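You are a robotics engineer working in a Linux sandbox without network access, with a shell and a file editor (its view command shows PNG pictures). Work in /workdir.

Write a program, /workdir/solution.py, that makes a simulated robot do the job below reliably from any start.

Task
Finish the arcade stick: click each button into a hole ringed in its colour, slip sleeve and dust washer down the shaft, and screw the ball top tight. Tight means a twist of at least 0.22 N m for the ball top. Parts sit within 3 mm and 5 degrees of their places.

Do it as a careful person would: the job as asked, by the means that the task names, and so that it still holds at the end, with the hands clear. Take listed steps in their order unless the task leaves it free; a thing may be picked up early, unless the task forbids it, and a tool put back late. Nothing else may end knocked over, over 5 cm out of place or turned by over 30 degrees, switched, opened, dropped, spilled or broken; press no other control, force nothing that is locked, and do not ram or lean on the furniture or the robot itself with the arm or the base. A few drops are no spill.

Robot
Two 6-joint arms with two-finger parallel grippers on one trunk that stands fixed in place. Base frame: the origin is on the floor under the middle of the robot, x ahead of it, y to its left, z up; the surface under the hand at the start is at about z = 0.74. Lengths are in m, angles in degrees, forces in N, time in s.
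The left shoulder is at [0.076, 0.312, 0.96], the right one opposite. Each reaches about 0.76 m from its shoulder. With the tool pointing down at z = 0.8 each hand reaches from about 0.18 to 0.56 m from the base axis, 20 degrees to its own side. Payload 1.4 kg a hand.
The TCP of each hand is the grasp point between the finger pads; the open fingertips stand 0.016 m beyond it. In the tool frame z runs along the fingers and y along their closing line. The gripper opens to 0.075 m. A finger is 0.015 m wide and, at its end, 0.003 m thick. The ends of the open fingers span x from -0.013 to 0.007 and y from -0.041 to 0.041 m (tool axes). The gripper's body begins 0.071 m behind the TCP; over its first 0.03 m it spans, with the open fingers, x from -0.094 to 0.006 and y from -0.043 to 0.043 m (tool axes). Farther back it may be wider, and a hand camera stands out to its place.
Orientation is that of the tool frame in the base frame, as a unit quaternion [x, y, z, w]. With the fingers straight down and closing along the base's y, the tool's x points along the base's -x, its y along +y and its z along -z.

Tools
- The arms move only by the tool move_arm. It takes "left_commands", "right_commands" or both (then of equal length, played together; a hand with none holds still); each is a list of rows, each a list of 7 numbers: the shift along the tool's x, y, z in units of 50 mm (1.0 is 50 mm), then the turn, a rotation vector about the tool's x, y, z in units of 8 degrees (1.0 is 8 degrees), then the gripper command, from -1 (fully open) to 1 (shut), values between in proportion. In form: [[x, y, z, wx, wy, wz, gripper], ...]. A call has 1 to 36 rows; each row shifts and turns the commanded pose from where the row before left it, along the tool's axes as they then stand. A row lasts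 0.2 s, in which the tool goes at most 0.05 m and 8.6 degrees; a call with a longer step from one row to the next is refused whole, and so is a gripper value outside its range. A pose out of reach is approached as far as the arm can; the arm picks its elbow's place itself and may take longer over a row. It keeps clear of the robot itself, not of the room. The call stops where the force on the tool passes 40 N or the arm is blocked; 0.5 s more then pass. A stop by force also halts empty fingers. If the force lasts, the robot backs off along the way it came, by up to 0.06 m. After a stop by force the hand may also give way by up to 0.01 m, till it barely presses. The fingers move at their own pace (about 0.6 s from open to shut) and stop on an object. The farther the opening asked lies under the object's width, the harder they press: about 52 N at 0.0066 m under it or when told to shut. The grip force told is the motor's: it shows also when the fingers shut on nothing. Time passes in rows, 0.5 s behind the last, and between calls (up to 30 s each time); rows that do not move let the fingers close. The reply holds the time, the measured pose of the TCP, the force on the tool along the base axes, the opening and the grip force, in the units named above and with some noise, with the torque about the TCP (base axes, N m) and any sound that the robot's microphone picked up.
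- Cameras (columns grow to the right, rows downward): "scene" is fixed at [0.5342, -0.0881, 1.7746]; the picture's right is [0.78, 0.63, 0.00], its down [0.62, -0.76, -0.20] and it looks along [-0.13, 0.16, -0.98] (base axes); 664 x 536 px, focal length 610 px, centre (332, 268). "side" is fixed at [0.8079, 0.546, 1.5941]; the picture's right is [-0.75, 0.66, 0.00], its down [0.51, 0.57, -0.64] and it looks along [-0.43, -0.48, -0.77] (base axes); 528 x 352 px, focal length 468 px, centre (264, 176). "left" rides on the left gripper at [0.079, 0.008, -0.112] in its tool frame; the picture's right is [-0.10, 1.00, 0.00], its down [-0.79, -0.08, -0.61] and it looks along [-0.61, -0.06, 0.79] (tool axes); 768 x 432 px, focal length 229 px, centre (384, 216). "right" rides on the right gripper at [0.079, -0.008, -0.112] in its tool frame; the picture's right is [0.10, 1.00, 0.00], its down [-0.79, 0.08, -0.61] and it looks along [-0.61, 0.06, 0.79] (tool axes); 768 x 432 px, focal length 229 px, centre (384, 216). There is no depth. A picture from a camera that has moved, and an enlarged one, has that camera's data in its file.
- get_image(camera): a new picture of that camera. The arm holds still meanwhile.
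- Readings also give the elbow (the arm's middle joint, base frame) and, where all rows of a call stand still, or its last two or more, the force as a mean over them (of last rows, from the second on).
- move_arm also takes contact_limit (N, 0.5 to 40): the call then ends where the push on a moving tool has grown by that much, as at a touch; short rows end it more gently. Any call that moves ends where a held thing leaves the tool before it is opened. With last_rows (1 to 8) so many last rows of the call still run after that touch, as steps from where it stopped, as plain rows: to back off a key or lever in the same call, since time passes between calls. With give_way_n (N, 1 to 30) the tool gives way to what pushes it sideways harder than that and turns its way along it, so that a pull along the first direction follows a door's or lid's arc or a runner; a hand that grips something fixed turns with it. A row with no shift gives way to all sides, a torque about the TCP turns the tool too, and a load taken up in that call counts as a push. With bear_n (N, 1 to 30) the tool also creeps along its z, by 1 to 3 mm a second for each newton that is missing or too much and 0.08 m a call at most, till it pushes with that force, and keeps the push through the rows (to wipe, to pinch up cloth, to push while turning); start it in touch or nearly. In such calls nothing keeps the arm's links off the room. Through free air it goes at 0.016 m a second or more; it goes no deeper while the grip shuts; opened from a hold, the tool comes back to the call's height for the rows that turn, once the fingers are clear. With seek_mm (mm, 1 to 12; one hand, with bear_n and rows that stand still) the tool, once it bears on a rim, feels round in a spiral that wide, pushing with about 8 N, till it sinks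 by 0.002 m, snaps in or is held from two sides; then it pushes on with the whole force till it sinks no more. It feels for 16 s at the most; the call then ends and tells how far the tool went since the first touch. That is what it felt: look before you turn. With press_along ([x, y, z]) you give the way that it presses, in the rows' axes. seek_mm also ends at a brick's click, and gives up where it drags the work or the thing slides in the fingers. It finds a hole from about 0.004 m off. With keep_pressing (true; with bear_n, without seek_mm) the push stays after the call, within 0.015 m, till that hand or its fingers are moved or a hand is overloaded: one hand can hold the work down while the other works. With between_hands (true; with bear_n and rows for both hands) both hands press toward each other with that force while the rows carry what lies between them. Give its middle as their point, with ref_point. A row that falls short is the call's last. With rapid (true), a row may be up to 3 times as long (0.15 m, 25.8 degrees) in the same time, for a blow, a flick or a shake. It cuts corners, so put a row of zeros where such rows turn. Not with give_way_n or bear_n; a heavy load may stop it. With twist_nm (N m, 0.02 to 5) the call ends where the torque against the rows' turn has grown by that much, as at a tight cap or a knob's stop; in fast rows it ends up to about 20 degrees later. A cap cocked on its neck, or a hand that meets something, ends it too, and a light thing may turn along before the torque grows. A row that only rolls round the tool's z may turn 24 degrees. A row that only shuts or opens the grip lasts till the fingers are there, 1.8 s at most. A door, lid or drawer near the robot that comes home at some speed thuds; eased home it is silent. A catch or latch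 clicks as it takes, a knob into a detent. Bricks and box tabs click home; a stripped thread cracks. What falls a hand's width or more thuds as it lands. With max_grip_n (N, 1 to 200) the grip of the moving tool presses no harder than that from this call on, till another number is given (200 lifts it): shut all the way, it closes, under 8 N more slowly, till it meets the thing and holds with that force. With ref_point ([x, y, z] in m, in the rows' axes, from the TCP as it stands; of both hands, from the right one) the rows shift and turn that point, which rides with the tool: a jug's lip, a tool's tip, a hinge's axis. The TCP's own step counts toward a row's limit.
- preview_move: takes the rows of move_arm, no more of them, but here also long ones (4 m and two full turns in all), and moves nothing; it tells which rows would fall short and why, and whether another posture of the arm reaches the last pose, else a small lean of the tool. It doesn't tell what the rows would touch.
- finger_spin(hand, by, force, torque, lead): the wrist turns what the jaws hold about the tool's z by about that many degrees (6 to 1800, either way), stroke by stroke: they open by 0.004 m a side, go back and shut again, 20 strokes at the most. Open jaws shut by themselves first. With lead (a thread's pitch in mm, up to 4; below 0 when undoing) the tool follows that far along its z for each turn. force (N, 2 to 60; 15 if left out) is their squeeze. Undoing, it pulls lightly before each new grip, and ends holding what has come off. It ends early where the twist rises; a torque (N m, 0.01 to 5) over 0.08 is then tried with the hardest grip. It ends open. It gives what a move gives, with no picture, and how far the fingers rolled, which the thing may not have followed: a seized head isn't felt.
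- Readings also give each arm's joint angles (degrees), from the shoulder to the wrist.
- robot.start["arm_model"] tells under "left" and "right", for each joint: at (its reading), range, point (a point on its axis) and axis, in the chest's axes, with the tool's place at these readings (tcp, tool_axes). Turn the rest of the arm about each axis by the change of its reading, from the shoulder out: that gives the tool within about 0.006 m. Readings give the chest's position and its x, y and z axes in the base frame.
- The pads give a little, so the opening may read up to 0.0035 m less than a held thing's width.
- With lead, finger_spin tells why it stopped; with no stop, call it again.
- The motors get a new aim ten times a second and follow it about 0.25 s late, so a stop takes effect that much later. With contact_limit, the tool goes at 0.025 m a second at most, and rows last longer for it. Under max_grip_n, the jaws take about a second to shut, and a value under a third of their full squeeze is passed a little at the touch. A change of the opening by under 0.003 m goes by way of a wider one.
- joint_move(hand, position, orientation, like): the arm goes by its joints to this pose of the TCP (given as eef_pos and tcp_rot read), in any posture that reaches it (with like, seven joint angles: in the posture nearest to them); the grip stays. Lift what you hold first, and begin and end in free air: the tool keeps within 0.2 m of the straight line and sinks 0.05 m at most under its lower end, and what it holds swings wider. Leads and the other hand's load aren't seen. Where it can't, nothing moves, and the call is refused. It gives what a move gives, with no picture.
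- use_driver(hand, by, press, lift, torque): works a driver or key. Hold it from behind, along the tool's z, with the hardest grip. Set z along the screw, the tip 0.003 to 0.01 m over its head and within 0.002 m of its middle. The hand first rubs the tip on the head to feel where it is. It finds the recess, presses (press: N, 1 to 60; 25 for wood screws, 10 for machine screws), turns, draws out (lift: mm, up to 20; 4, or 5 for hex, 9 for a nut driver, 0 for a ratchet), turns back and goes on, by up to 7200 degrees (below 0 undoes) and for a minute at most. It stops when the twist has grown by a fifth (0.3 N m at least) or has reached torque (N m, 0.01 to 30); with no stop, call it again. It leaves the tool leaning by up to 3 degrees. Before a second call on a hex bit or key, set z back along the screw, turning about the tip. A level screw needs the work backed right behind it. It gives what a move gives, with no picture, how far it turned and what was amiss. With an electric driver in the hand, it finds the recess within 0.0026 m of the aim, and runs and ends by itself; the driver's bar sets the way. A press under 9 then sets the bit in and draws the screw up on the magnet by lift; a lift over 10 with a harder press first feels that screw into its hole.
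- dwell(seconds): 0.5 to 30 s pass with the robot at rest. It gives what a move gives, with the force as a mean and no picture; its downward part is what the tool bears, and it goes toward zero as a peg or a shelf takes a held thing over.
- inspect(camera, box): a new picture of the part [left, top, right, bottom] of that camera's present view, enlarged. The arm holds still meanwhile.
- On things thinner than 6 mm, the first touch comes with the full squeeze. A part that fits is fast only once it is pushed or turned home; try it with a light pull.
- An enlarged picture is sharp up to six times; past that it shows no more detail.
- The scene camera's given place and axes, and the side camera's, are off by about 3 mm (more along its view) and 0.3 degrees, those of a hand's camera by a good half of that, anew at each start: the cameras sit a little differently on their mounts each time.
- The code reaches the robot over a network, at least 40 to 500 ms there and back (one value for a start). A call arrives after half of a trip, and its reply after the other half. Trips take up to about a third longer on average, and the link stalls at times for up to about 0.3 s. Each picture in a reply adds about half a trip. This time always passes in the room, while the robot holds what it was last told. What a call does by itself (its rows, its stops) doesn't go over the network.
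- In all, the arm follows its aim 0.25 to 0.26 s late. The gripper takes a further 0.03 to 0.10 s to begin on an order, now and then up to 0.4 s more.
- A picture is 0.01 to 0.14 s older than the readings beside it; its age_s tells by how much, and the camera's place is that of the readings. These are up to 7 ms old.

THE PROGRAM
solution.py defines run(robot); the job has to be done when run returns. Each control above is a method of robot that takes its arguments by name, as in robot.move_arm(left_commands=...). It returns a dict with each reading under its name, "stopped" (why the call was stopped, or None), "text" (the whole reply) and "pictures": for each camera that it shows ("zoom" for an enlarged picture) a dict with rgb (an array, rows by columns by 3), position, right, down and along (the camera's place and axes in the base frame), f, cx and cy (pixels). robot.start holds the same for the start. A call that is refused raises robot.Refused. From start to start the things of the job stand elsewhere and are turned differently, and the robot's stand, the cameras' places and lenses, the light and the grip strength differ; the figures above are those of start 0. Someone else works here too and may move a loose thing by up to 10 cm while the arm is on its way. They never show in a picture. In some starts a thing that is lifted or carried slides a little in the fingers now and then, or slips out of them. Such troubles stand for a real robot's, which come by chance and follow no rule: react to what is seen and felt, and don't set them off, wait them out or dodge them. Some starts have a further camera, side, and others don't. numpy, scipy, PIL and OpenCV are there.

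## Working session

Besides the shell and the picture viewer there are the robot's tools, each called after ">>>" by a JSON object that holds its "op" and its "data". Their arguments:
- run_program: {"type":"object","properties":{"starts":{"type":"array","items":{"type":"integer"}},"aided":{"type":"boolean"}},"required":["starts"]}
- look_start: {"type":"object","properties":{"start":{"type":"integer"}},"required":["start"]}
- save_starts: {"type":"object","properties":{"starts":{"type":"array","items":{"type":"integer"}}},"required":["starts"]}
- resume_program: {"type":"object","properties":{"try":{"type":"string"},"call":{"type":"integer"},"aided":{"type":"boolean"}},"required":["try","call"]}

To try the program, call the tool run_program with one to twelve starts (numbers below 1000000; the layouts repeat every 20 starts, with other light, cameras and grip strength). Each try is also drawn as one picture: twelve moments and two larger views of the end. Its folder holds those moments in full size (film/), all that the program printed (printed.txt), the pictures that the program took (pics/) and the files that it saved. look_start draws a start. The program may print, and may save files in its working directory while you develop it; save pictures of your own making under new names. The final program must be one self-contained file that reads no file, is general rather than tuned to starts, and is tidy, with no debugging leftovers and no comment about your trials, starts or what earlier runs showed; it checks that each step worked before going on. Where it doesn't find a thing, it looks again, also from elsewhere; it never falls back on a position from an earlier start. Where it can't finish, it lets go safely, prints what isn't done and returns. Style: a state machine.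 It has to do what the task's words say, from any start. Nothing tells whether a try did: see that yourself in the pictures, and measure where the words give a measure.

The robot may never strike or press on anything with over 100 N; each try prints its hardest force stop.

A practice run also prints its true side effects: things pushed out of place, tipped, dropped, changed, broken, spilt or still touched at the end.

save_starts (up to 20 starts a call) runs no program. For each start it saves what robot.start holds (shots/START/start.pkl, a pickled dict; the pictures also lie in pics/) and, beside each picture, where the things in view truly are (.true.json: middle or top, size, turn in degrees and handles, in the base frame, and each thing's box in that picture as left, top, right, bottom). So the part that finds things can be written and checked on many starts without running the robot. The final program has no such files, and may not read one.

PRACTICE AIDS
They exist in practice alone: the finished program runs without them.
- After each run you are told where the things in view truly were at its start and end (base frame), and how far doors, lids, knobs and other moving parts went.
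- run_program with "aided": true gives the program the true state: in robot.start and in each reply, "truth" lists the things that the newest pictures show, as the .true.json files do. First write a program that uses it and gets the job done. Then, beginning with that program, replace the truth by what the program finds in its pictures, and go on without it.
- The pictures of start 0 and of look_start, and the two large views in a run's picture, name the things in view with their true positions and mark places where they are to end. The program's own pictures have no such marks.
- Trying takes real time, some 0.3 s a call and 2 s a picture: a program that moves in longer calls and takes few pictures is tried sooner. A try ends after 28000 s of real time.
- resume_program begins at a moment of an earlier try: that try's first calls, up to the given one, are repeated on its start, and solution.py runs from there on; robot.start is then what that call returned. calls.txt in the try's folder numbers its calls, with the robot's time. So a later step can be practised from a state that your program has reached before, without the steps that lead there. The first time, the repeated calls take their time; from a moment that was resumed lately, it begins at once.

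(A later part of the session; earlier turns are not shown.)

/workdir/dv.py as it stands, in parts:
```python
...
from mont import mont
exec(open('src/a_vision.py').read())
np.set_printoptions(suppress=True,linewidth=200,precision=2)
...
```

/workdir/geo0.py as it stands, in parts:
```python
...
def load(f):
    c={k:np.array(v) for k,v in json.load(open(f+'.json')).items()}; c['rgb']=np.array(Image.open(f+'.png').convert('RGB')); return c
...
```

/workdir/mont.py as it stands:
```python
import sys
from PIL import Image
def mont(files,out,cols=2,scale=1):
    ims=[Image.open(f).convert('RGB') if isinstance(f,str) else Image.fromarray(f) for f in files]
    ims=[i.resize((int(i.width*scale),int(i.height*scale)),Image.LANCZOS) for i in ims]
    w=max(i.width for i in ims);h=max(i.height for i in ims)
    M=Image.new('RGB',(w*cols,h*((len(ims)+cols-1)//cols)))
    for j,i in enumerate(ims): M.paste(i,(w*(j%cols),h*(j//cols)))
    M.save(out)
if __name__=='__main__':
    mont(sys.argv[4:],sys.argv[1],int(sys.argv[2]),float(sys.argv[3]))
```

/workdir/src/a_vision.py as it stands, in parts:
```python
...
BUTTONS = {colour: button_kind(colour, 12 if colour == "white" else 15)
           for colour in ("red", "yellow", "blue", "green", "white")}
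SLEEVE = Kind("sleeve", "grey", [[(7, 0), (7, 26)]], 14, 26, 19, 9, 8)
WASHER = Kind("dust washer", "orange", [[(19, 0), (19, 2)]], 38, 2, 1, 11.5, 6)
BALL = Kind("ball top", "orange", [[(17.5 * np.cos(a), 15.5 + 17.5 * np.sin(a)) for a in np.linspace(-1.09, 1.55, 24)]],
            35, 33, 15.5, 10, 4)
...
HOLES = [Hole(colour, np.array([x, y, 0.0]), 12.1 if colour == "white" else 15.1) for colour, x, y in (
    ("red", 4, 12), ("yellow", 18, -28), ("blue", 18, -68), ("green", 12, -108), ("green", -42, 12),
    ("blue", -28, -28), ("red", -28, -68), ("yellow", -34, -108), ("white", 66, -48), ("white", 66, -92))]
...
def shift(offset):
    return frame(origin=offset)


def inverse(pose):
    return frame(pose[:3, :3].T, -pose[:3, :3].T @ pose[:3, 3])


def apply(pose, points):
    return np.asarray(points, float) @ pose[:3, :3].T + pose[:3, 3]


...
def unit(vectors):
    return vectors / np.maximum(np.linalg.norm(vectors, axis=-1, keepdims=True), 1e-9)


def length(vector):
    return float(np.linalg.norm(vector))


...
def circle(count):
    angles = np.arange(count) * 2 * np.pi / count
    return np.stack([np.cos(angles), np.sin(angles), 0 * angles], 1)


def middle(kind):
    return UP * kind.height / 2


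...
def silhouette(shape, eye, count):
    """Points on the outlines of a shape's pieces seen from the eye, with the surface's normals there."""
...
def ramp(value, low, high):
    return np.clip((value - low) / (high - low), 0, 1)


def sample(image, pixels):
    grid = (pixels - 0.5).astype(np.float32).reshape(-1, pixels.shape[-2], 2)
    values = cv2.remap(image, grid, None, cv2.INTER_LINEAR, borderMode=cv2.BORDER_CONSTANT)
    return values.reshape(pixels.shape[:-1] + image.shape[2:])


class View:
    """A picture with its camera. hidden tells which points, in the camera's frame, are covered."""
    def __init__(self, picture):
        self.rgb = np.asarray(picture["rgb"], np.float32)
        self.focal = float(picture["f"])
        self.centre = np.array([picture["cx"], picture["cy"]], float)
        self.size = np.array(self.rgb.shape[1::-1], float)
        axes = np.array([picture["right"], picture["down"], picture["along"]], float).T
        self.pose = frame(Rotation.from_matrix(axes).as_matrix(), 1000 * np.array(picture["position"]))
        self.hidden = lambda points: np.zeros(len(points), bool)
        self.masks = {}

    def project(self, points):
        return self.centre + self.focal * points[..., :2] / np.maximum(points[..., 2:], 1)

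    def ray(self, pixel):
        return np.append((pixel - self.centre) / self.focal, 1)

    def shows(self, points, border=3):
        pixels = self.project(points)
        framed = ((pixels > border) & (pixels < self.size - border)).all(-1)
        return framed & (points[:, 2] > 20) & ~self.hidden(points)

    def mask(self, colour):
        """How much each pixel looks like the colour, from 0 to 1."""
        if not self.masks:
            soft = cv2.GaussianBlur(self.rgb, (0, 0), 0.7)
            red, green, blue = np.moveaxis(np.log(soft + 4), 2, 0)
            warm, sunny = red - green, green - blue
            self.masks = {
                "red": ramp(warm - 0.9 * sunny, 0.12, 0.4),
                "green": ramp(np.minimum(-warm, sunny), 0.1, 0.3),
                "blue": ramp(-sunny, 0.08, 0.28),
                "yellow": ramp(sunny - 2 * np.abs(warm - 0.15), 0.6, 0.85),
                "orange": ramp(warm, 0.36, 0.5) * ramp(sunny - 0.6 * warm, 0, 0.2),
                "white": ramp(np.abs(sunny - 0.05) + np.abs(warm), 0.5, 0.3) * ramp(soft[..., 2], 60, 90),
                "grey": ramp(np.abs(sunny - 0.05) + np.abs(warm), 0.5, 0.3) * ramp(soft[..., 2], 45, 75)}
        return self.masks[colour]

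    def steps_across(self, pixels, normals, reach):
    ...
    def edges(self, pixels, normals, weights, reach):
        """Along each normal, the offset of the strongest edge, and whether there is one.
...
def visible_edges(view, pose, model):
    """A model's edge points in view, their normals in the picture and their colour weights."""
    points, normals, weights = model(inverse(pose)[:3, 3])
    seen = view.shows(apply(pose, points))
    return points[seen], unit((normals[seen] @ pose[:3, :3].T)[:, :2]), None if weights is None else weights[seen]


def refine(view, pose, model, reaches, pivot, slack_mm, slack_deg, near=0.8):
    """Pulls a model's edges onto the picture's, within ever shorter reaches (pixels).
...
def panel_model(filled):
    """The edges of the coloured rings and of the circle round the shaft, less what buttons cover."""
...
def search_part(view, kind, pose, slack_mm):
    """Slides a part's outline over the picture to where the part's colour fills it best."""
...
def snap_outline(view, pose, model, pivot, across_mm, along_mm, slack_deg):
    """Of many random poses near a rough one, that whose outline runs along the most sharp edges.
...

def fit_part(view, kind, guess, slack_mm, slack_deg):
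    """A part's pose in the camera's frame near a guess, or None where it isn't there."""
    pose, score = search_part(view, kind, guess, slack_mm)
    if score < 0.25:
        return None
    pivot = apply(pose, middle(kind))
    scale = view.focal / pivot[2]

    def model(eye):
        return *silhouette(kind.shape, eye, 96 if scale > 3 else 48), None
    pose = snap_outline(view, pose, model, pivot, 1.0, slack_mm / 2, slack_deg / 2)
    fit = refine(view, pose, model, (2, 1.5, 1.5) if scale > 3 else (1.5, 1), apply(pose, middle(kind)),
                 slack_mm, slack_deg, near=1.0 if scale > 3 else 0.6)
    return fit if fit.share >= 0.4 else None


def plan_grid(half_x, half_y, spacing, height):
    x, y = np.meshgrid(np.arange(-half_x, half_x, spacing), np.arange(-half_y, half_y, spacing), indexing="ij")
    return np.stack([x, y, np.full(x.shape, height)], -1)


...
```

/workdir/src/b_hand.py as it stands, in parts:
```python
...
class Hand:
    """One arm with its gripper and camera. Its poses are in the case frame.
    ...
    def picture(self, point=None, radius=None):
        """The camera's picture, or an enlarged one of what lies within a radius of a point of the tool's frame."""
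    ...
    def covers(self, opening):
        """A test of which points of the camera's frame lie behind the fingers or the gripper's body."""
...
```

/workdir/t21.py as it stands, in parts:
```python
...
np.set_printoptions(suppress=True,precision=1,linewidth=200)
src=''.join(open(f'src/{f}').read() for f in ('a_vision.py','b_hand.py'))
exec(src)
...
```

```bash
cd /workdir; cat dv.py; cat > lg.py <<'E'
import pickle,sys,glob,json,numpy as np,cv2
from PIL import Image
np.set_printoptions(suppress=True,precision=2,linewidth=200)
exec(''.join(open(f'/workdir/src/{f}').read() for f in ('a_vision.py','b_hand.py')))
from mont import mont
KINDS={k.name:k for k in [*BUTTONS.values(),SLEEVE,WASHER,BALL]}
_idx={}
def picfile(run,meta):
    if run not in _idx:
        _idx[run]=[(f,json.load(open(f))) for f in sorted(glob.glob(f'/workdir/runs/{run}/pics/*.json')) if 'true' not in f]
    for f,j in _idx[run]:
        if np.allclose(j['position'],meta['position'],atol=1e-6) and abs(j['f']-meta['f'])<1e-3 and abs(j['cx']-meta['cx'])<1e-3 and abs(j['cy']-meta['cy'])<1e-3 and np.allclose(j['along'],meta['along'],atol=1e-6): return f[:-5]+'.png'
class _H: pass
def getview(run,e):
    m=dict(e['meta']); f=picfile(run,m)
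    if f is None: return None
    m['rgb']=np.array(Image.open(f).convert('RGB')); v=View(m); v.file=f
    if e['cam'] in('left','right'):
        h=_H(); h.eye=e['eye']; v.hidden=Hand.covers(h,e['opening'])
    return v
def log(run): return pickle.load(open(f'/workdir/runs/{run}/log.pkl','rb'))
def draw(im,v,pose,kind,col):
    p,_=silhouette(kind.shape,inverse(pose)[:3,3],96); p=apply(pose,p); p=p[v.shows(p)]
    for q in v.project(p): cv2.circle(im,(int(q[0]*16-8),int(q[1]*16-8)),14,col,-1,cv2.LINE_AA,4)
def tile(v,e,res=None,mask=False,txt=''):
    im=v.rgb.astype(np.uint8).copy(); k=KINDS[e['kind']]
    if mask: im=np.ascontiguousarray(np.repeat((v.mask(k.colour)*200).astype(np.uint8)[...,None],3,2))
    draw(im,v,e['guess'],k,(0,200,255))
    if res is not None: draw(im,v,res[0],k,(255,0,255))
    cv2.putText(im,'#%s %s %s'%(e['n'],res is not None and '%.2f'%res[2],txt),(130,25),0,0.8,(255,255,0),2)
    return im[:,124:-124]
E
cat > t22.py <<'E'
from lg import *
ims=[]
for run in ('012_start20','012_start21','012_start22','012_start23'):
    es=[e for e in log(run) if e['t']=='part' and e['r'] is None and e['kind'] in('white button','sleeve')]
    print(run,[(e['n'],e['kind'][:3]) for e in es])
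    for e in (es[0],es[-1]):
        v=getview(run,e); k=KINDS[e['kind']]
        sc=search_part(v,k,e['guess'],e['a'][0])[1]
        ims+=[tile(v,e,txt='%.2f'%sc),tile(v,e,mask=True)]
mont(ims,'v.png',4,0.8)
E
python t22.py
```

```text
import pickle,time,sys
from mont import mont
exec(open('src/a_vision.py').read())
np.set_printoptions(suppress=True,linewidth=200,precision=2)
def mm(M): M=M.copy();M[:3,3]*=1000;return M
def ov(v,pose,kind,gam=.7,crop=True):
    im=np.ascontiguousarray((255*(v.rgb/255)**gam).astype('u1'))
    if pose is None: return im
    P,N=silhouette(kind.shape,inverse(pose)[:3,3],96);U=v.project(apply(pose,P))
    s=1
    if crop:
        c=U.mean(0);r=int(np.abs(U-c).max()*1.25);x0,y0=int(c[0]-r),int(c[1]-r);s=380/(2*r)
        im=cv2.warpAffine(im,np.array([[s,0,-x0*s+(s-1)/2],[0,s,-y0*s+(s-1)/2]]),(380,380),flags=cv2.INTER_CUBIC);U=(U-[x0,y0])*s
    for u in U: cv2.circle(im,(int(u[0]*8-4),int(u[1]*8-4)),8,(255,0,255),-1,cv2.LINE_AA,3)
    return im
012_start20 [(161, 'whi'), (314, 'whi'), (456, 'whi')]
012_start21 [(311, 'whi'), (324, 'whi'), (360, 'whi'), (373, 'whi'), (409, 'whi'), (422, 'whi'), (444, 'whi'), (444, 'whi'), (459, 'whi'), (495, 'whi'), (508, 'whi')]
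012_start22 [(152, 'whi'), (152, 'whi'), (167, 'whi'), (335, 'whi'), (361, 'whi'), (361, 'whi'), (376, 'whi'), (400, 'whi'), (400, 'whi'), (415, 'whi'), (431, 'whi'), (431, 'whi'), (446, 'whi'), (459, 'whi')]
012_start23 [(237, 'whi'), (250, 'whi'), (263, 'whi'), (276, 'whi'), (289, 'whi'), (302, 'whi'), (315, 'whi'), (328, 'whi'), (341, 'whi'), (354, 'whi'), (369, 'sle'), (384, 'sle'), (399, 'sle'), (414, 'sle'), (429, 'sle')]
```

View /workdir/v.png

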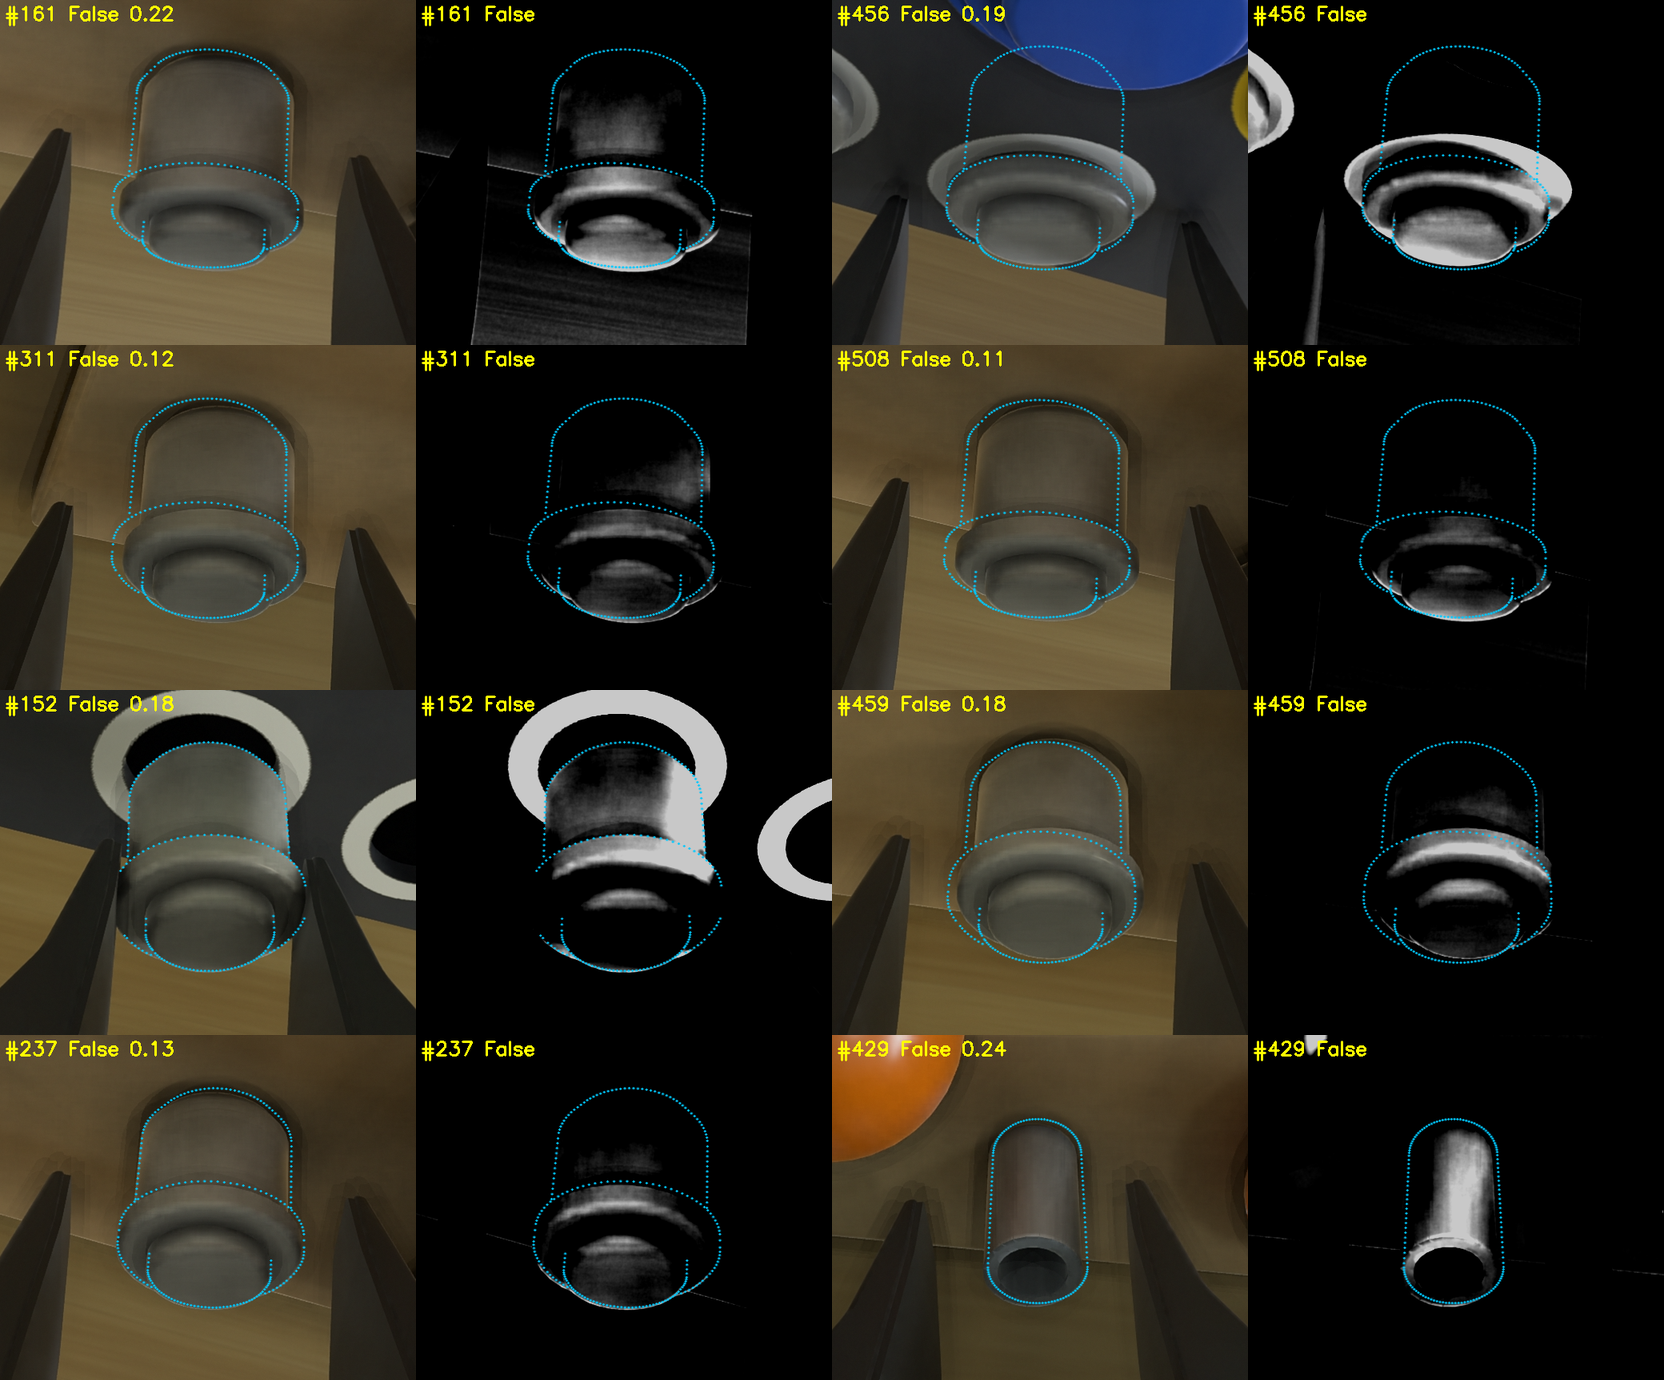

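```bash
cd /workdir; P(){ grep -v '^$' runs/$1/printed.txt; }; P 012_start20 | grep -B22 -m1 "hasn't clicked" | cut -c1-170; echo; P 012_start21 | grep -B5 -m1 "hasn't clicked" | cut -c1-170; echo;  P 012_start22 | grep -B6 -A12 -m1 "Setback" | cut -c1-420; P 012_start22 | grep -m1 "case " | cut -c1-600;  echo; P 012_start20 | grep -B16 -m1 "rings aren" | cut -c1-170; for r in 012_start2?; do :; done; grep -h placed runs/012_start2*/printed.txt | tr '\n' ' ' | sed 's/    placed//g' | sed -E 's/([0-9]\.[0-9])[0-9]+/\1/g'
```

```text
    #48 pnp 516 0.83 jump(-1.0 -0.5 0.2) 0.4 FOOT(-0.6 -2.2 16.0)(0.3 0.1)
  #49 55s r at(15.4 -70.2 37.7) lag(1.1 -2.0 2.9) 0.2 F(-0.5 0.1 0.9) Tz -0.01 w 31.8 elb 66  
    #50 pnp 502 0.82 jump(0.0 0.0 0.0) 0.0 FOOT(1.1 0.3 6.0)(0.2 0.1)
  #51 57s r at(14.6 -70.2 34.7) lag(1.2 -1.8 2.6) 0.2 F(1.7 -0.6 0.2) Tz 0.00 w 31.8 elb 67  
    #52 pnp 495 0.81 jump(0.0 0.0 -0.1) 0.1 FOOT(0.2 0.3 3.0)(0.3 0.1)
    #53 fit blue button 0.80 tool(0.9 0.2 10.9) ax(-22.7 -0.3) moved(0.1 -0.0 -0.3)
== #53 insert blue button right (18.0 -68.0) lean 23 swing 0 tries 0
  #54 59s r at(14.3 -69.8 28.9) lag(0.8 -1.1 4.4) 0.3 F(0.7 -1.0 0.2) Tz 0.02 w 31.8 elb 68  
    #55 pnp 502 0.82 jump(-0.2 -0.1 0.4) 0.1 FOOT(-0.3 0.4 -2.6)(0.0 -0.1)
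  #56 61s r at(14.4 -70.1 20.6) lag(0.8 -1.0 4.1) 0.4 F(0.6 -0.4 -0.6) Tz -0.04 w 31.8 elb 69  
    #57 pnp 495 0.82 jump(-0.1 0.3 -0.1) 0.1 FOOT(-0.2 0.5 -11.0)(-0.0 -0.1)
== #57 press blue button right (18.0 -68.0) lean 23 swing 0 tries 0
  #58 62s r at(14.7 -69.3 20.2) lag(1.1 -0.5 3.8) 0.6 F(0.3 -0.6 0.8) Tz -0.01 w 37.6 elb 70  
  #59 64s r at(13.8 -70.3 36.1) lag(-2.9 -1.8 -6.8) 1.0 F(-0.1 0.0 -0.6) Tz -0.02 w 37.6 elb 66  
  #60 65s r at(15.0 -69.8 38.8) lag(-1.7 -1.3 -4.1) 0.4 F(1.8 0.3 0.4) Tz -0.01 w 0.2 elb 67  
    #61 pnp 551 0.81 jump(-0.3 0.4 -0.6) 0.1
  #62 67s r at(18.2 -68.0 36.7) lag(0.1 -0.3 4.0) 0.5 F(-0.7 -0.2 -0.1) Tz 0.01 w 0.2 elb 67  
  #63 69s r at(19.4 -66.9 24.5) lag(1.2 0.9 11.8) 0.9 F(0.9 0.2 2.7) Tz 0.04 w 0.2 elb 68  ['heard: snap']
  #64 70s r at(14.2 -71.1 41.0) lag(-2.5 -2.6 -5.8) 0.8 F(0.1 0.4 -0.6) Tz 0.01 w 44.5 elb 66  
    #65 pnp 561 0.80 jump(0.0 0.0 -0.2) 0.1
    #66 fit blue button None
    placed -20.0 -> None
Setback in press: the blue button hasn't clicked in

  #182 164s r at(19.9 -67.7 25.5) lag(3.3 1.2 12.7) 1.1 F(-0.5 0.4 1.1) Tz -0.01 w 0.0 elb 63  ['heard: snap']
  #183 166s r at(16.9 -70.8 42.5) lag(-0.4 -2.1 -4.4) 0.6 F(3.6 3.3 -1.4) Tz 0.02 w 44.5 elb 60  
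    #184 pnp 479 0.82 jump(-0.3 0.7 -0.6) 0.1
    #185 fit blue button None
    placed -20.0 -> None
Setback in press: the blue button hasn't clicked in

    #41 fit yellow button 0.93 tool(7.6 0.3 37.9) ax(-7.8 0.3) moved(0.2 0.2 0.8)
    placed -20.0 -> -21.00361399302011
== #41 plan yellow button right (-34.0 -108.0) lean 10 swing 0 tries 0
== #41 approach blue button right (18.0 -68.0) lean 15 swing 0 tries 0
  #42 42s r at(-68.0 -191.1 18.6) lag(-0.4 -0.4 1.2) 0.5 F(0.8 -1.1 1.1) Tz 0.04 w 47.0 elb 114  
    #43 fit blue button None
Setback in approach: the blue button isn't where it was seen
== #43 retreat blue button right (18.0 -68.0) lean 15 swing 0 tries 0
  #44 43s r at(-68.9 -190.9 17.3) lag(-1.3 -0.2 -0.1) 0.3 F(-0.1 0.1 0.6) Tz 0.01 w 58.7 elb 114  
  #45 45s r at(-69.7 -192.9 95.9) lag(-0.8 -2.0 -4.1) 0.5 F(-0.3 0.8 -0.5) Tz -0.01 w 58.7 elb 104  
== #45 survey blue button right (18.0 -68.0) lean 15 swing 0 tries 0
  #46 47s r at(-249.8 -380.6 157.8) lag(-0.5 -1.7 -4.2) 0.2 F(0.9 -0.2 -0.1) Tz -0.04 w 58.7 elb 116  
    case (486.7 -28.0 798.0) [('red b', '(-2.3 -190.9 -50.0)', 0), ('red b', '(-65.7 253.6 -50.0)', 0), ('yello', '(-2.0 -254.0 -50.0)', 0), ('blue ', '(-66.3 -235.5 -50.0)', 0), ('blue ', '(-1.7 253.6 -50.0)', 0), ('green', '(-65.0 189.7 -50.0)', 0), ('green', '(-1.7 189.6 -50.0)', 0), ('white', '(59.9 -191.1 -50.0)', 0), ('white', '(59.6 -254.2 -50.0)', 0), ('dust ', '(66.1 252.9 -39.0)', 0), ('ball ', '(48.2 175.0
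== #50 plan blue button right (18.0 -68.0) lean 15 swing 0 tries 0
  #51 53s r at(-52.6 -151.2 111.4) lag(-2.6 -1.2 1.4) 0.2 F(-0.8 -1.3 -1.0) Tz 0.00 w 58.7 elb 102  
    #52 pnp 596 0.85 jump(0.3 -0.1 -1.3) 0.7
== #52 approach green button right (12.0 -108.0) lean 32 swing 0 tries 0
  #53 56s r at(-65.0 185.9 18.5) lag(2.3 0.0 2.0) 0.7 F(0.0 0.3 1.2) Tz -0.01 w 47.0 elb 69  
    #54 fit green button 0.62 tool(16.3 14.9 37.4) ax(-30.7 -3.3) moved(-7.3 13.5 -4.1)
    case (486.6 -27.9 798.0) [('red b', '(-2.3 -190.9 -50.0)', 0), ('red b', '(-65.7 253.6 -50.0)', 0), ('yello', '(-2.0 -254.0 -50.0)', 0), ('yello', '(-66.2 -254.2 -50.0)', 0), ('blue ', '(-66.0 -190.4 -50.0)', 0), ('blue ', '(-1.7 253.6 -50.0)', 0), ('green', '(-65.0 189.7 -50.0)', 0), ('green', '(-1.7 189.6 -50.0)', 0), ('white', '(59.7 -190.3 -50.0)', 0), ('white', '(59.8 -254.2 -50.0)', 0), ('dust ', '(66.1 252.9 -39.0)', 0), ('ball ', '(48.2 175.0 -50.0)', 0), ('sleev', '(78.9 205.3 -50.0)', 0)]

  #359 428s r at(60.7 -50.6 32.0) lag(-1.8 0.3 3.8) 0.4 F(-0.9 0.2 0.7) Tz -0.02 w 25.8 elb 63  
    #360 pnp 189 0.57 jump(-0.0 0.3 0.4) 0.0 FOOT(-1.0 1.0 2.7)(0.0 0.2)
  #361 430s r at(61.4 -50.3 32.0) lag(-1.9 1.2 3.1) 0.4 F(-1.7 -0.8 -0.4) Tz -0.02 w 25.8 elb 63  
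    #362 pnp 181 0.55 jump(-0.2 0.2 -0.2) 0.1 FOOT(0.0 0.9 2.7)(-0.0 0.1)
    #363 fit white button 0.85 tool(0.8 0.1 8.9) ax(-31.1 -0.4) moved(0.1 -0.0 -0.2)
== #363 insert white button right (66.0 -48.0) lean 33 swing 0 tries 0
  #364 433s r at(62.4 -50.2 27.9) lag(-0.8 1.9 6.7) 0.5 F(-1.4 -0.8 0.4) Tz 0.00 w 25.8 elb 63  
    #365 pnp 187 0.58 jump(0.2 0.2 -0.2) 0.1 FOOT(0.9 0.9 -0.7)(-0.1 -0.1)
  #366 440s r at(61.6 -50.2 20.2) lag(-1.8 1.7 -0.8) 0.2 F(0.5 0.5 0.3) Tz 0.00 w 25.8 elb 63  
    #367 pnp 178 0.56 jump(0.4 -0.7 -0.3) 0.0 FOOT(-0.1 -0.2 -9.0)(0.5 -0.1)
== #367 press white button right (66.0 -48.0) lean 33 swing 0 tries 0
  #368 443s r at(62.5 -51.1 19.3) lag(-1.3 1.5 -1.4) 0.3 F(0.4 0.3 -0.2) Tz 0.03 w 31.7 elb 63  
  #369 444s r at(60.0 -49.8 36.4) lag(-2.4 0.1 -6.0) 0.3 F(0.3 0.1 -1.7) Tz 0.00 w 31.7 elb 62  
  #370 445s r at(60.9 -49.7 38.7) lag(-1.5 0.2 -3.7) 0.3 F(-0.2 -0.4 0.5) Tz 0.02 w 0.2 elb 61  
    #371 pnp None
    #372 pnp None
Setback in press: the rings aren't where they were
 -20.0 -> -20.1  -20.0 -> None  -20.0 -> -20.2  -20.0 -> -19.8  -20.0 -> -20.1  -20.0 -> -19.7  -20.0 -> -19.9  -20.0 -> -19.9  -20.0 -> -19.8  0 -> -1.1  0 -> -1.8  30.5 -> 30.6  30.1 -> 29.5  29.0 -> 28.0  27.5 -> 26.6  26.1 -> 25.2  24.7 -> 24.7  25.0 -> 24.6  -20.0 -> -20.1  -20.0 -> -19.8  -20.0 -> -20.1  -20.0 -> -20.3  -20.0 -> None  -20.0 -> -19.5  -20.0 -> -20.1  -20.0 -> -19.9  0 -> -1.0  0 -> 0.6  30.5 -> 30.4  29.9 -> 29.1  28.6 -> 27.6  27.1 -> 26.2  25.7 -> 25.0  25.0 -> 24.7  -20.0 -> -21.0  -20.0 -> -20.0  -20.0 -> -19.7  -20.0 -> -20.1  -20.0 -> -19.9  -20.0 -> -20.0  -20.0 -> -20.1  -20.0 -> -20.7  0 -> -1.1  0 -> -1.5  30.5 -> 30.6  30.1 -> 29.4  28.9 -> 28.5  28.0 -> 27.4  26.9 -> 26.4  25.9 -> 25.3  24.8 -> 24.9  25.0 -> 24.7  -20.0 -> -20.0  -20.0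 -> -20.0  -20.0 -> -20.7  -20.0 -> -19.7  -20.0 -> -20.0  -20.0 -> -19.6  -20.0 -> -19.5  -20.0 -> -19.9 
```

```bash
cd /workdir; cat >> lg.py <<'E'
def ptile(v,e,pose=None,model=None,scale=2):
    if pose is None: pose=e['r'][0] if e['r'] else e['guess']
    filled=[HOLES[i] for i in e['filled']]
    im=cv2.resize(v.rgb.astype(np.uint8),None,fx=scale,fy=scale,interpolation=cv2.INTER_CUBIC)
    p,n,w=visible_edges(v,pose,model or panel_model(filled)); px=v.project(apply(pose,p)); off,found=v.edges(px,n,w,1.5)
    for q,o,f in zip(px,off,found):
        cv2.circle(im,(int(q[0]*16*scale-8),int(q[1]*16*scale-8)),20,(0,255,0) if f and abs(o)<0.8 else (255,0,255) if f else (255,60,0),-1,cv2.LINE_AA,4)
    return im
E
cat > t23.py <<'E'
from lg import *
L={e['n']:e for e in log('012_start20')}
ims=[]
for n in (371,362):
    e=L[n]; v=getview('012_start20',e); ims.append(ptile(v,e)[:620,250:1250])
e=L[66]; v=getview('012_start20',e); ims+=[np.hstack([tile(v,e),tile(v,e,mask=True)])[:,:1000]]
e={e['n']:e for e in log('012_start22')}[54]; v=getview('012_start22',e); ims+=[np.hstack([tile(v,e,e['r']),tile(v,e,mask=True)])[:,:1000]]
mont(ims,'v.png',2,1)
E
python t23.py
```

```text
(no output)
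```

View /workdir/v.png

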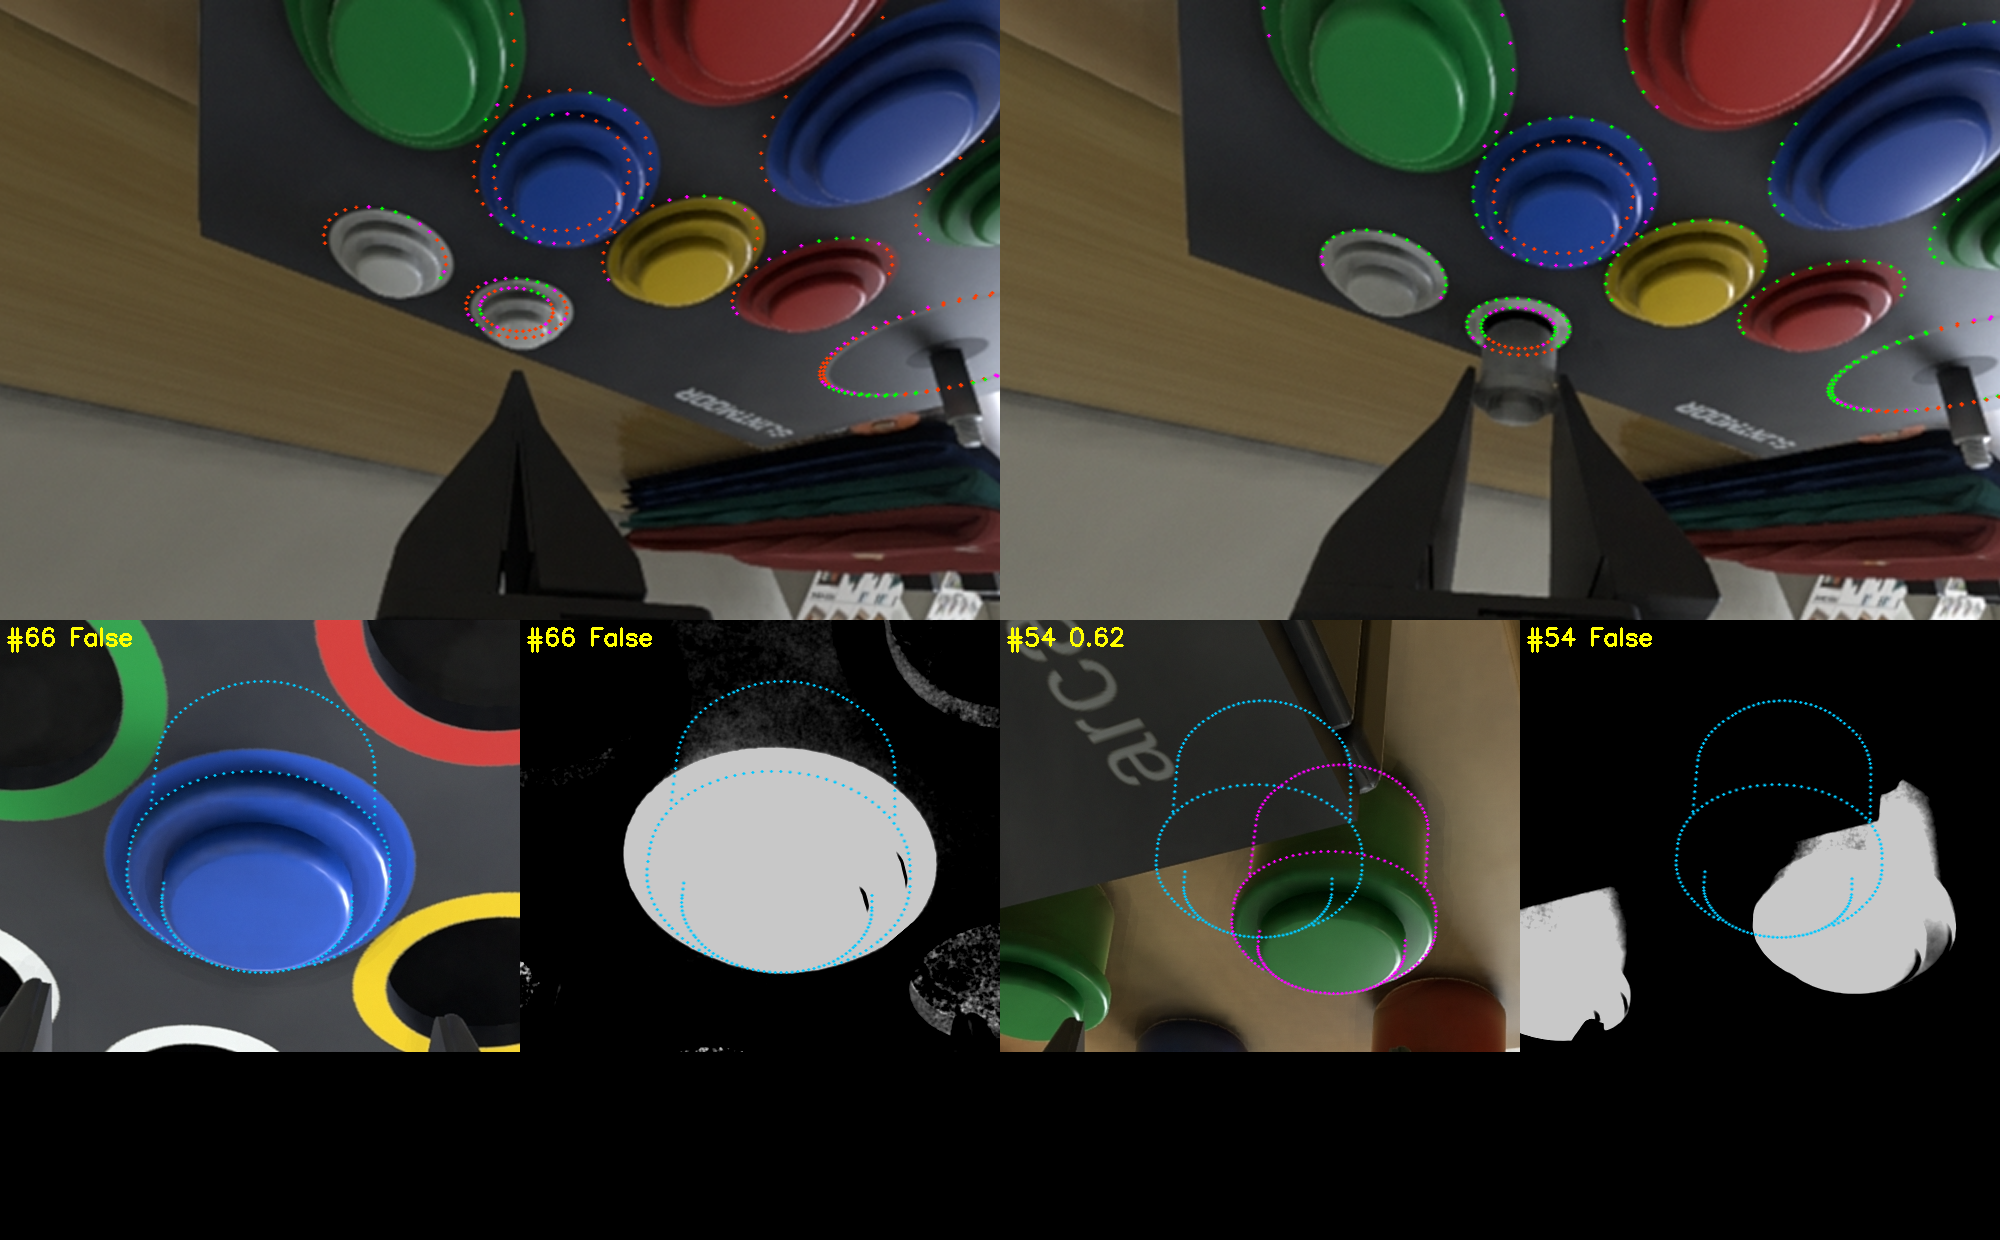

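```bash
cd /workdir; python - <<'E'
s=open('src/a_vision.py').read()
old=s[s.index("def fit_part("):s.index("def plan_grid(")]
new='''def search_edges(view, kind, pose, slack_mm):
    """Slides a part's outline over the picture to where it runs along the most sharp edges, of any colour."""
    centre = apply(pose, middle(kind))
    points, normals, _ = visible_edges(view, pose, lambda eye: (*silhouette(kind.shape, eye, 48), None))
    if len(points) < 12:
        return pose
    spacing = max(0.4 * view.focal / centre[2], 1)
    steps = np.arange(-int(slack_mm / 0.4), int(slack_mm / 0.4) + 1) * spacing
    moves = np.stack(np.meshgrid(steps, steps), -1).reshape(-1, 2)
    sectors = np.rint(np.arctan2(normals[:, 1], normals[:, 0]) * 6 / np.pi).astype(int) % 6
    pixels, score = view.project(apply(pose, points)), 0
    for sector in set(sectors):
        sharp = cv2.GaussianBlur(view.sharpness(sector * np.pi / 6), (0, 0), 0.7 * spacing)
        score += sample(sharp, moves[:, None] + pixels[sectors == sector]).sum(1)
    return shift(unit(view.ray(view.project(centre) + moves[score.argmax()])) * length(centre) - centre) @ pose


def colour_share(view, kind, pose):
    """How much of what lies inside a part's outline has the part's colour."""
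    points = apply(pose, silhouette(kind.shape, inverse(pose)[:3, 3], 32)[0])
    points = 0.75 * points + 0.25 * apply(pose, middle(kind))
    points = points[view.shows(points)]
    colour = "pale" if kind.colour in ("white", "grey") else kind.colour
    return float(sample(view.mask(colour), view.project(points)).mean()) if len(points) else 0.0


def fit_part(view, kind, guess, slack_mm, slack_deg):
    """A part's pose in the camera's frame near a guess, or None where it isn't there."""
    close = view.focal / apply(guess, middle(kind))[2] > 3

    def model(eye):
        return *silhouette(kind.shape, eye, 96 if close else 48), None
    best = None
    for search in (search_edges, lambda *known: search_part(*known)[0]):
        pose = search(view, kind, guess, slack_mm)
        pose = snap_outline(view, pose, model, apply(pose, middle(kind)), 1.0, slack_mm / 2, slack_deg / 2)
        fit = refine(view, pose, model, (2, 1.5, 1.5) if close else (1.5, 1), apply(pose, middle(kind)),
                     slack_mm, slack_deg, near=1.0 if close else 0.6)
        if fit.share > (best.share if best else 0.42) and colour_share(view, kind, fit.pose) > 0.4:
            best = fit
        if best and best.share > 0.8:
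            break
    return best


'''
s=s.replace(old,new)
s=s.replace('''                "white": ramp(np.abs(sunny - 0.05) + np.abs(warm), 0.5, 0.3) * ramp(soft[..., 2], 60, 90),
                "grey": ramp(np.abs(sunny - 0.05) + np.abs(warm), 0.5, 0.3) * ramp(soft[..., 2], 45, 75)}
        return self.masks[colour]
''','''                "pale": ramp(np.abs(sunny - 0.05) + np.abs(warm), 0.5, 0.3)}
            self.masks["white"] = self.masks["pale"] * ramp(soft[..., 2], 60, 90)
            self.masks["grey"] = self.masks["pale"] * ramp(soft[..., 2], 45, 75)
        return self.masks[colour]

    def sharpness(self, angle):
        """How sharp an edge each pixel lies on, from 0 to 1, across a direction in the picture."""
        if self.slant is None:
            soft = cv2.GaussianBlur(self.rgb, (0, 0), 0.8)
            self.slant = [cv2.Sobel(soft, -1, dx, 1 - dx, scale=1 / 8) for dx in (1, 0)]
        across, along = (np.linalg.norm(self.slant[0] * np.float32(np.cos(a)) + self.slant[1] * np.float32(np.sin(a)), axis=2)
                         for a in (angle, angle + np.pi / 2))
        sharp = np.maximum(across - along - 0.6 * cv2.blur(across, (9, 9)), 0)
        return sharp / (sharp + 1.5)
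''')
s=s.replace("        self.masks = {}\n","        self.masks, self.slant = {}, None\n")
open('src/a_vision.py','w').write(s)
E
cat > t24.py <<'E'
from lg import *
import time,collections,multiprocessing as mp
cv2.setNumThreads(1)
runs=sys.argv[1:]
def one(job):
    run,e=job
    v=getview(run,e); k=KINDS[e['kind']]
    to=e['pose']@e['eye']; gz=(to@e['guess'])[2,3]; placed_=k.name.endswith('button') and abs(gz+20)<1e-3
    if placed_:
        f=v.hidden; v.hidden=lambda p: f(p)|(apply(to,p)[:,2]<-0.5)
    t=time.time(); r=fit_part(v,k,e['guess'],*e['a']); t=time.time()-t
    d=None
    if r and e['r']: d=e['eye'][:3,:3]@(apply(r.pose,middle(k))-apply(e['r'][0],middle(k)))
    return run,e['n'],k.name+('*' if placed_ else '+' if e['held'] is not None else ''),r and tuple(r),e['r'] and e['r'][2],d,t,r and colour_share(v,k,r.pose)
if __name__=='__main__':
    jobs=[(run,e) for run in runs for e in log(run) if e['t']=='part']
    res=mp.Pool(2).map(one,jobs,8); pickle.dump(res,open('t24.pkl','wb'))
    by=collections.defaultdict(list)
    for r in res: by[r[2]].append(r)
    for k,rs in sorted(by.items()):
        sh=[r[3][2] for r in rs if r[3]]; cs=[r[7] for r in rs if r[3]]
        print(k,len(rs),'share',np.percentile(sh,[0,10,50]),'col',np.percentile(cs,[0,10,50]),'t %.2f'%np.mean([r[6] for r in rs]),'fail',[(r[0][-2:],r[1]) for r in rs if not r[3]],'diff',[(r[0][-2:],r[1],r[5].round(1).tolist(),round(r[3][2],2),round(r[4],2)) for r in rs if r[5] is not None and np.linalg.norm(r[5])>1.2])
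E
time python t24.py 012_start20 012_start21 012_start22 012_start23
```

```text
ball top 31 share [0.53 0.86 0.95] col [0.57 0.88 1.  ] t 0.17 fail [] diff []
ball top+ 6 share [0.82 0.87 0.95] col [1. 1. 1.] t 0.16 fail [] diff []
blue button 63 share [0.52 0.64 0.66] col [0.76 0.77 0.81] t 0.24 fail [('20', 301), ('21', 519), ('22', 43)] diff []
blue button* 8 share [0.87 0.88 0.92] col [0.99 0.99 1.  ] t 0.17 fail [] diff [('22', 331, [-1.0, 0.1, 1.6], 0.9, 0.6)]
blue button+ 20 share [0.74 0.77 0.84] col [1. 1. 1.] t 0.20 fail [] diff []
dust washer 17 share [0.85 0.88 0.98] col [0.81 0.81 1.  ] t 0.15 fail [] diff []
dust washer+ 16 share [0.91 0.93 0.95] col [1. 1. 1.] t 0.14 fail [] diff []
green button 19 share [0.58 0.71 0.9 ] col [0.62 0.94 0.99] t 0.20 fail [] diff []
green button* 8 share [0.86 0.89 0.96] col [1. 1. 1.] t 0.16 fail [] diff []
green button+ 16 share [0.82 0.85 0.87] col [0.94 0.97 1.  ] t 0.18 fail [] diff []
red button 17 share [0.76 0.83 0.9 ] col [0.93 0.96 0.98] t 0.19 fail [] diff []
red button* 8 share [0.88 0.88 0.92] col [0.99 0.99 1.  ] t 0.16 fail [] diff [('23', 205, [1.0, -0.1, -1.7], 0.88, 0.85)]
red button+ 20 share [0.72 0.74 0.82] col [0.95 0.95 1.  ] t 0.21 fail [] diff [('22', 96, [0.6, -0.0, -1.3], 0.75, 0.71)]
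sleeve 28 share [0.69 0.81 0.87] col [0.69 0.84 0.98] t 0.16 fail [] diff []
sleeve+ 8 share [0.82 0.84 0.88] col [1. 1. 1.] t 0.15 fail [] diff []
white button 79 share [0.51 0.55 0.88] col [0.93 0.97 1.  ] t 0.21 fail [] diff []
white button* 1 share [0.83 0.83 0.83] col [1. 1. 1.] t 0.17 fail [] diff []
white button+ 18 share [0.78 0.79 0.86] col [1. 1. 1.] t 0.19 fail [] diff []
yellow button 18 share [0.8  0.83 0.89] col [0.89 0.94 1.  ] t 0.18 fail [] diff []
yellow button* 8 share [0.86 0.86 0.88] col [0.97 0.97 0.97] t 0.17 fail [] diff [('23', 233, [-1.8, 1.0, 4.3], 0.87, 0.49)]
yellow button+ 21 share [0.72 0.74 0.76] col [0.79 0.88 1.  ] t 0.23 fail [] diff [('20', 27, [0.9, -0.1, -1.8], 0.75, 0.72)]
real	0m49.406s
user	1m32.747s
sys	0m5.135s
```

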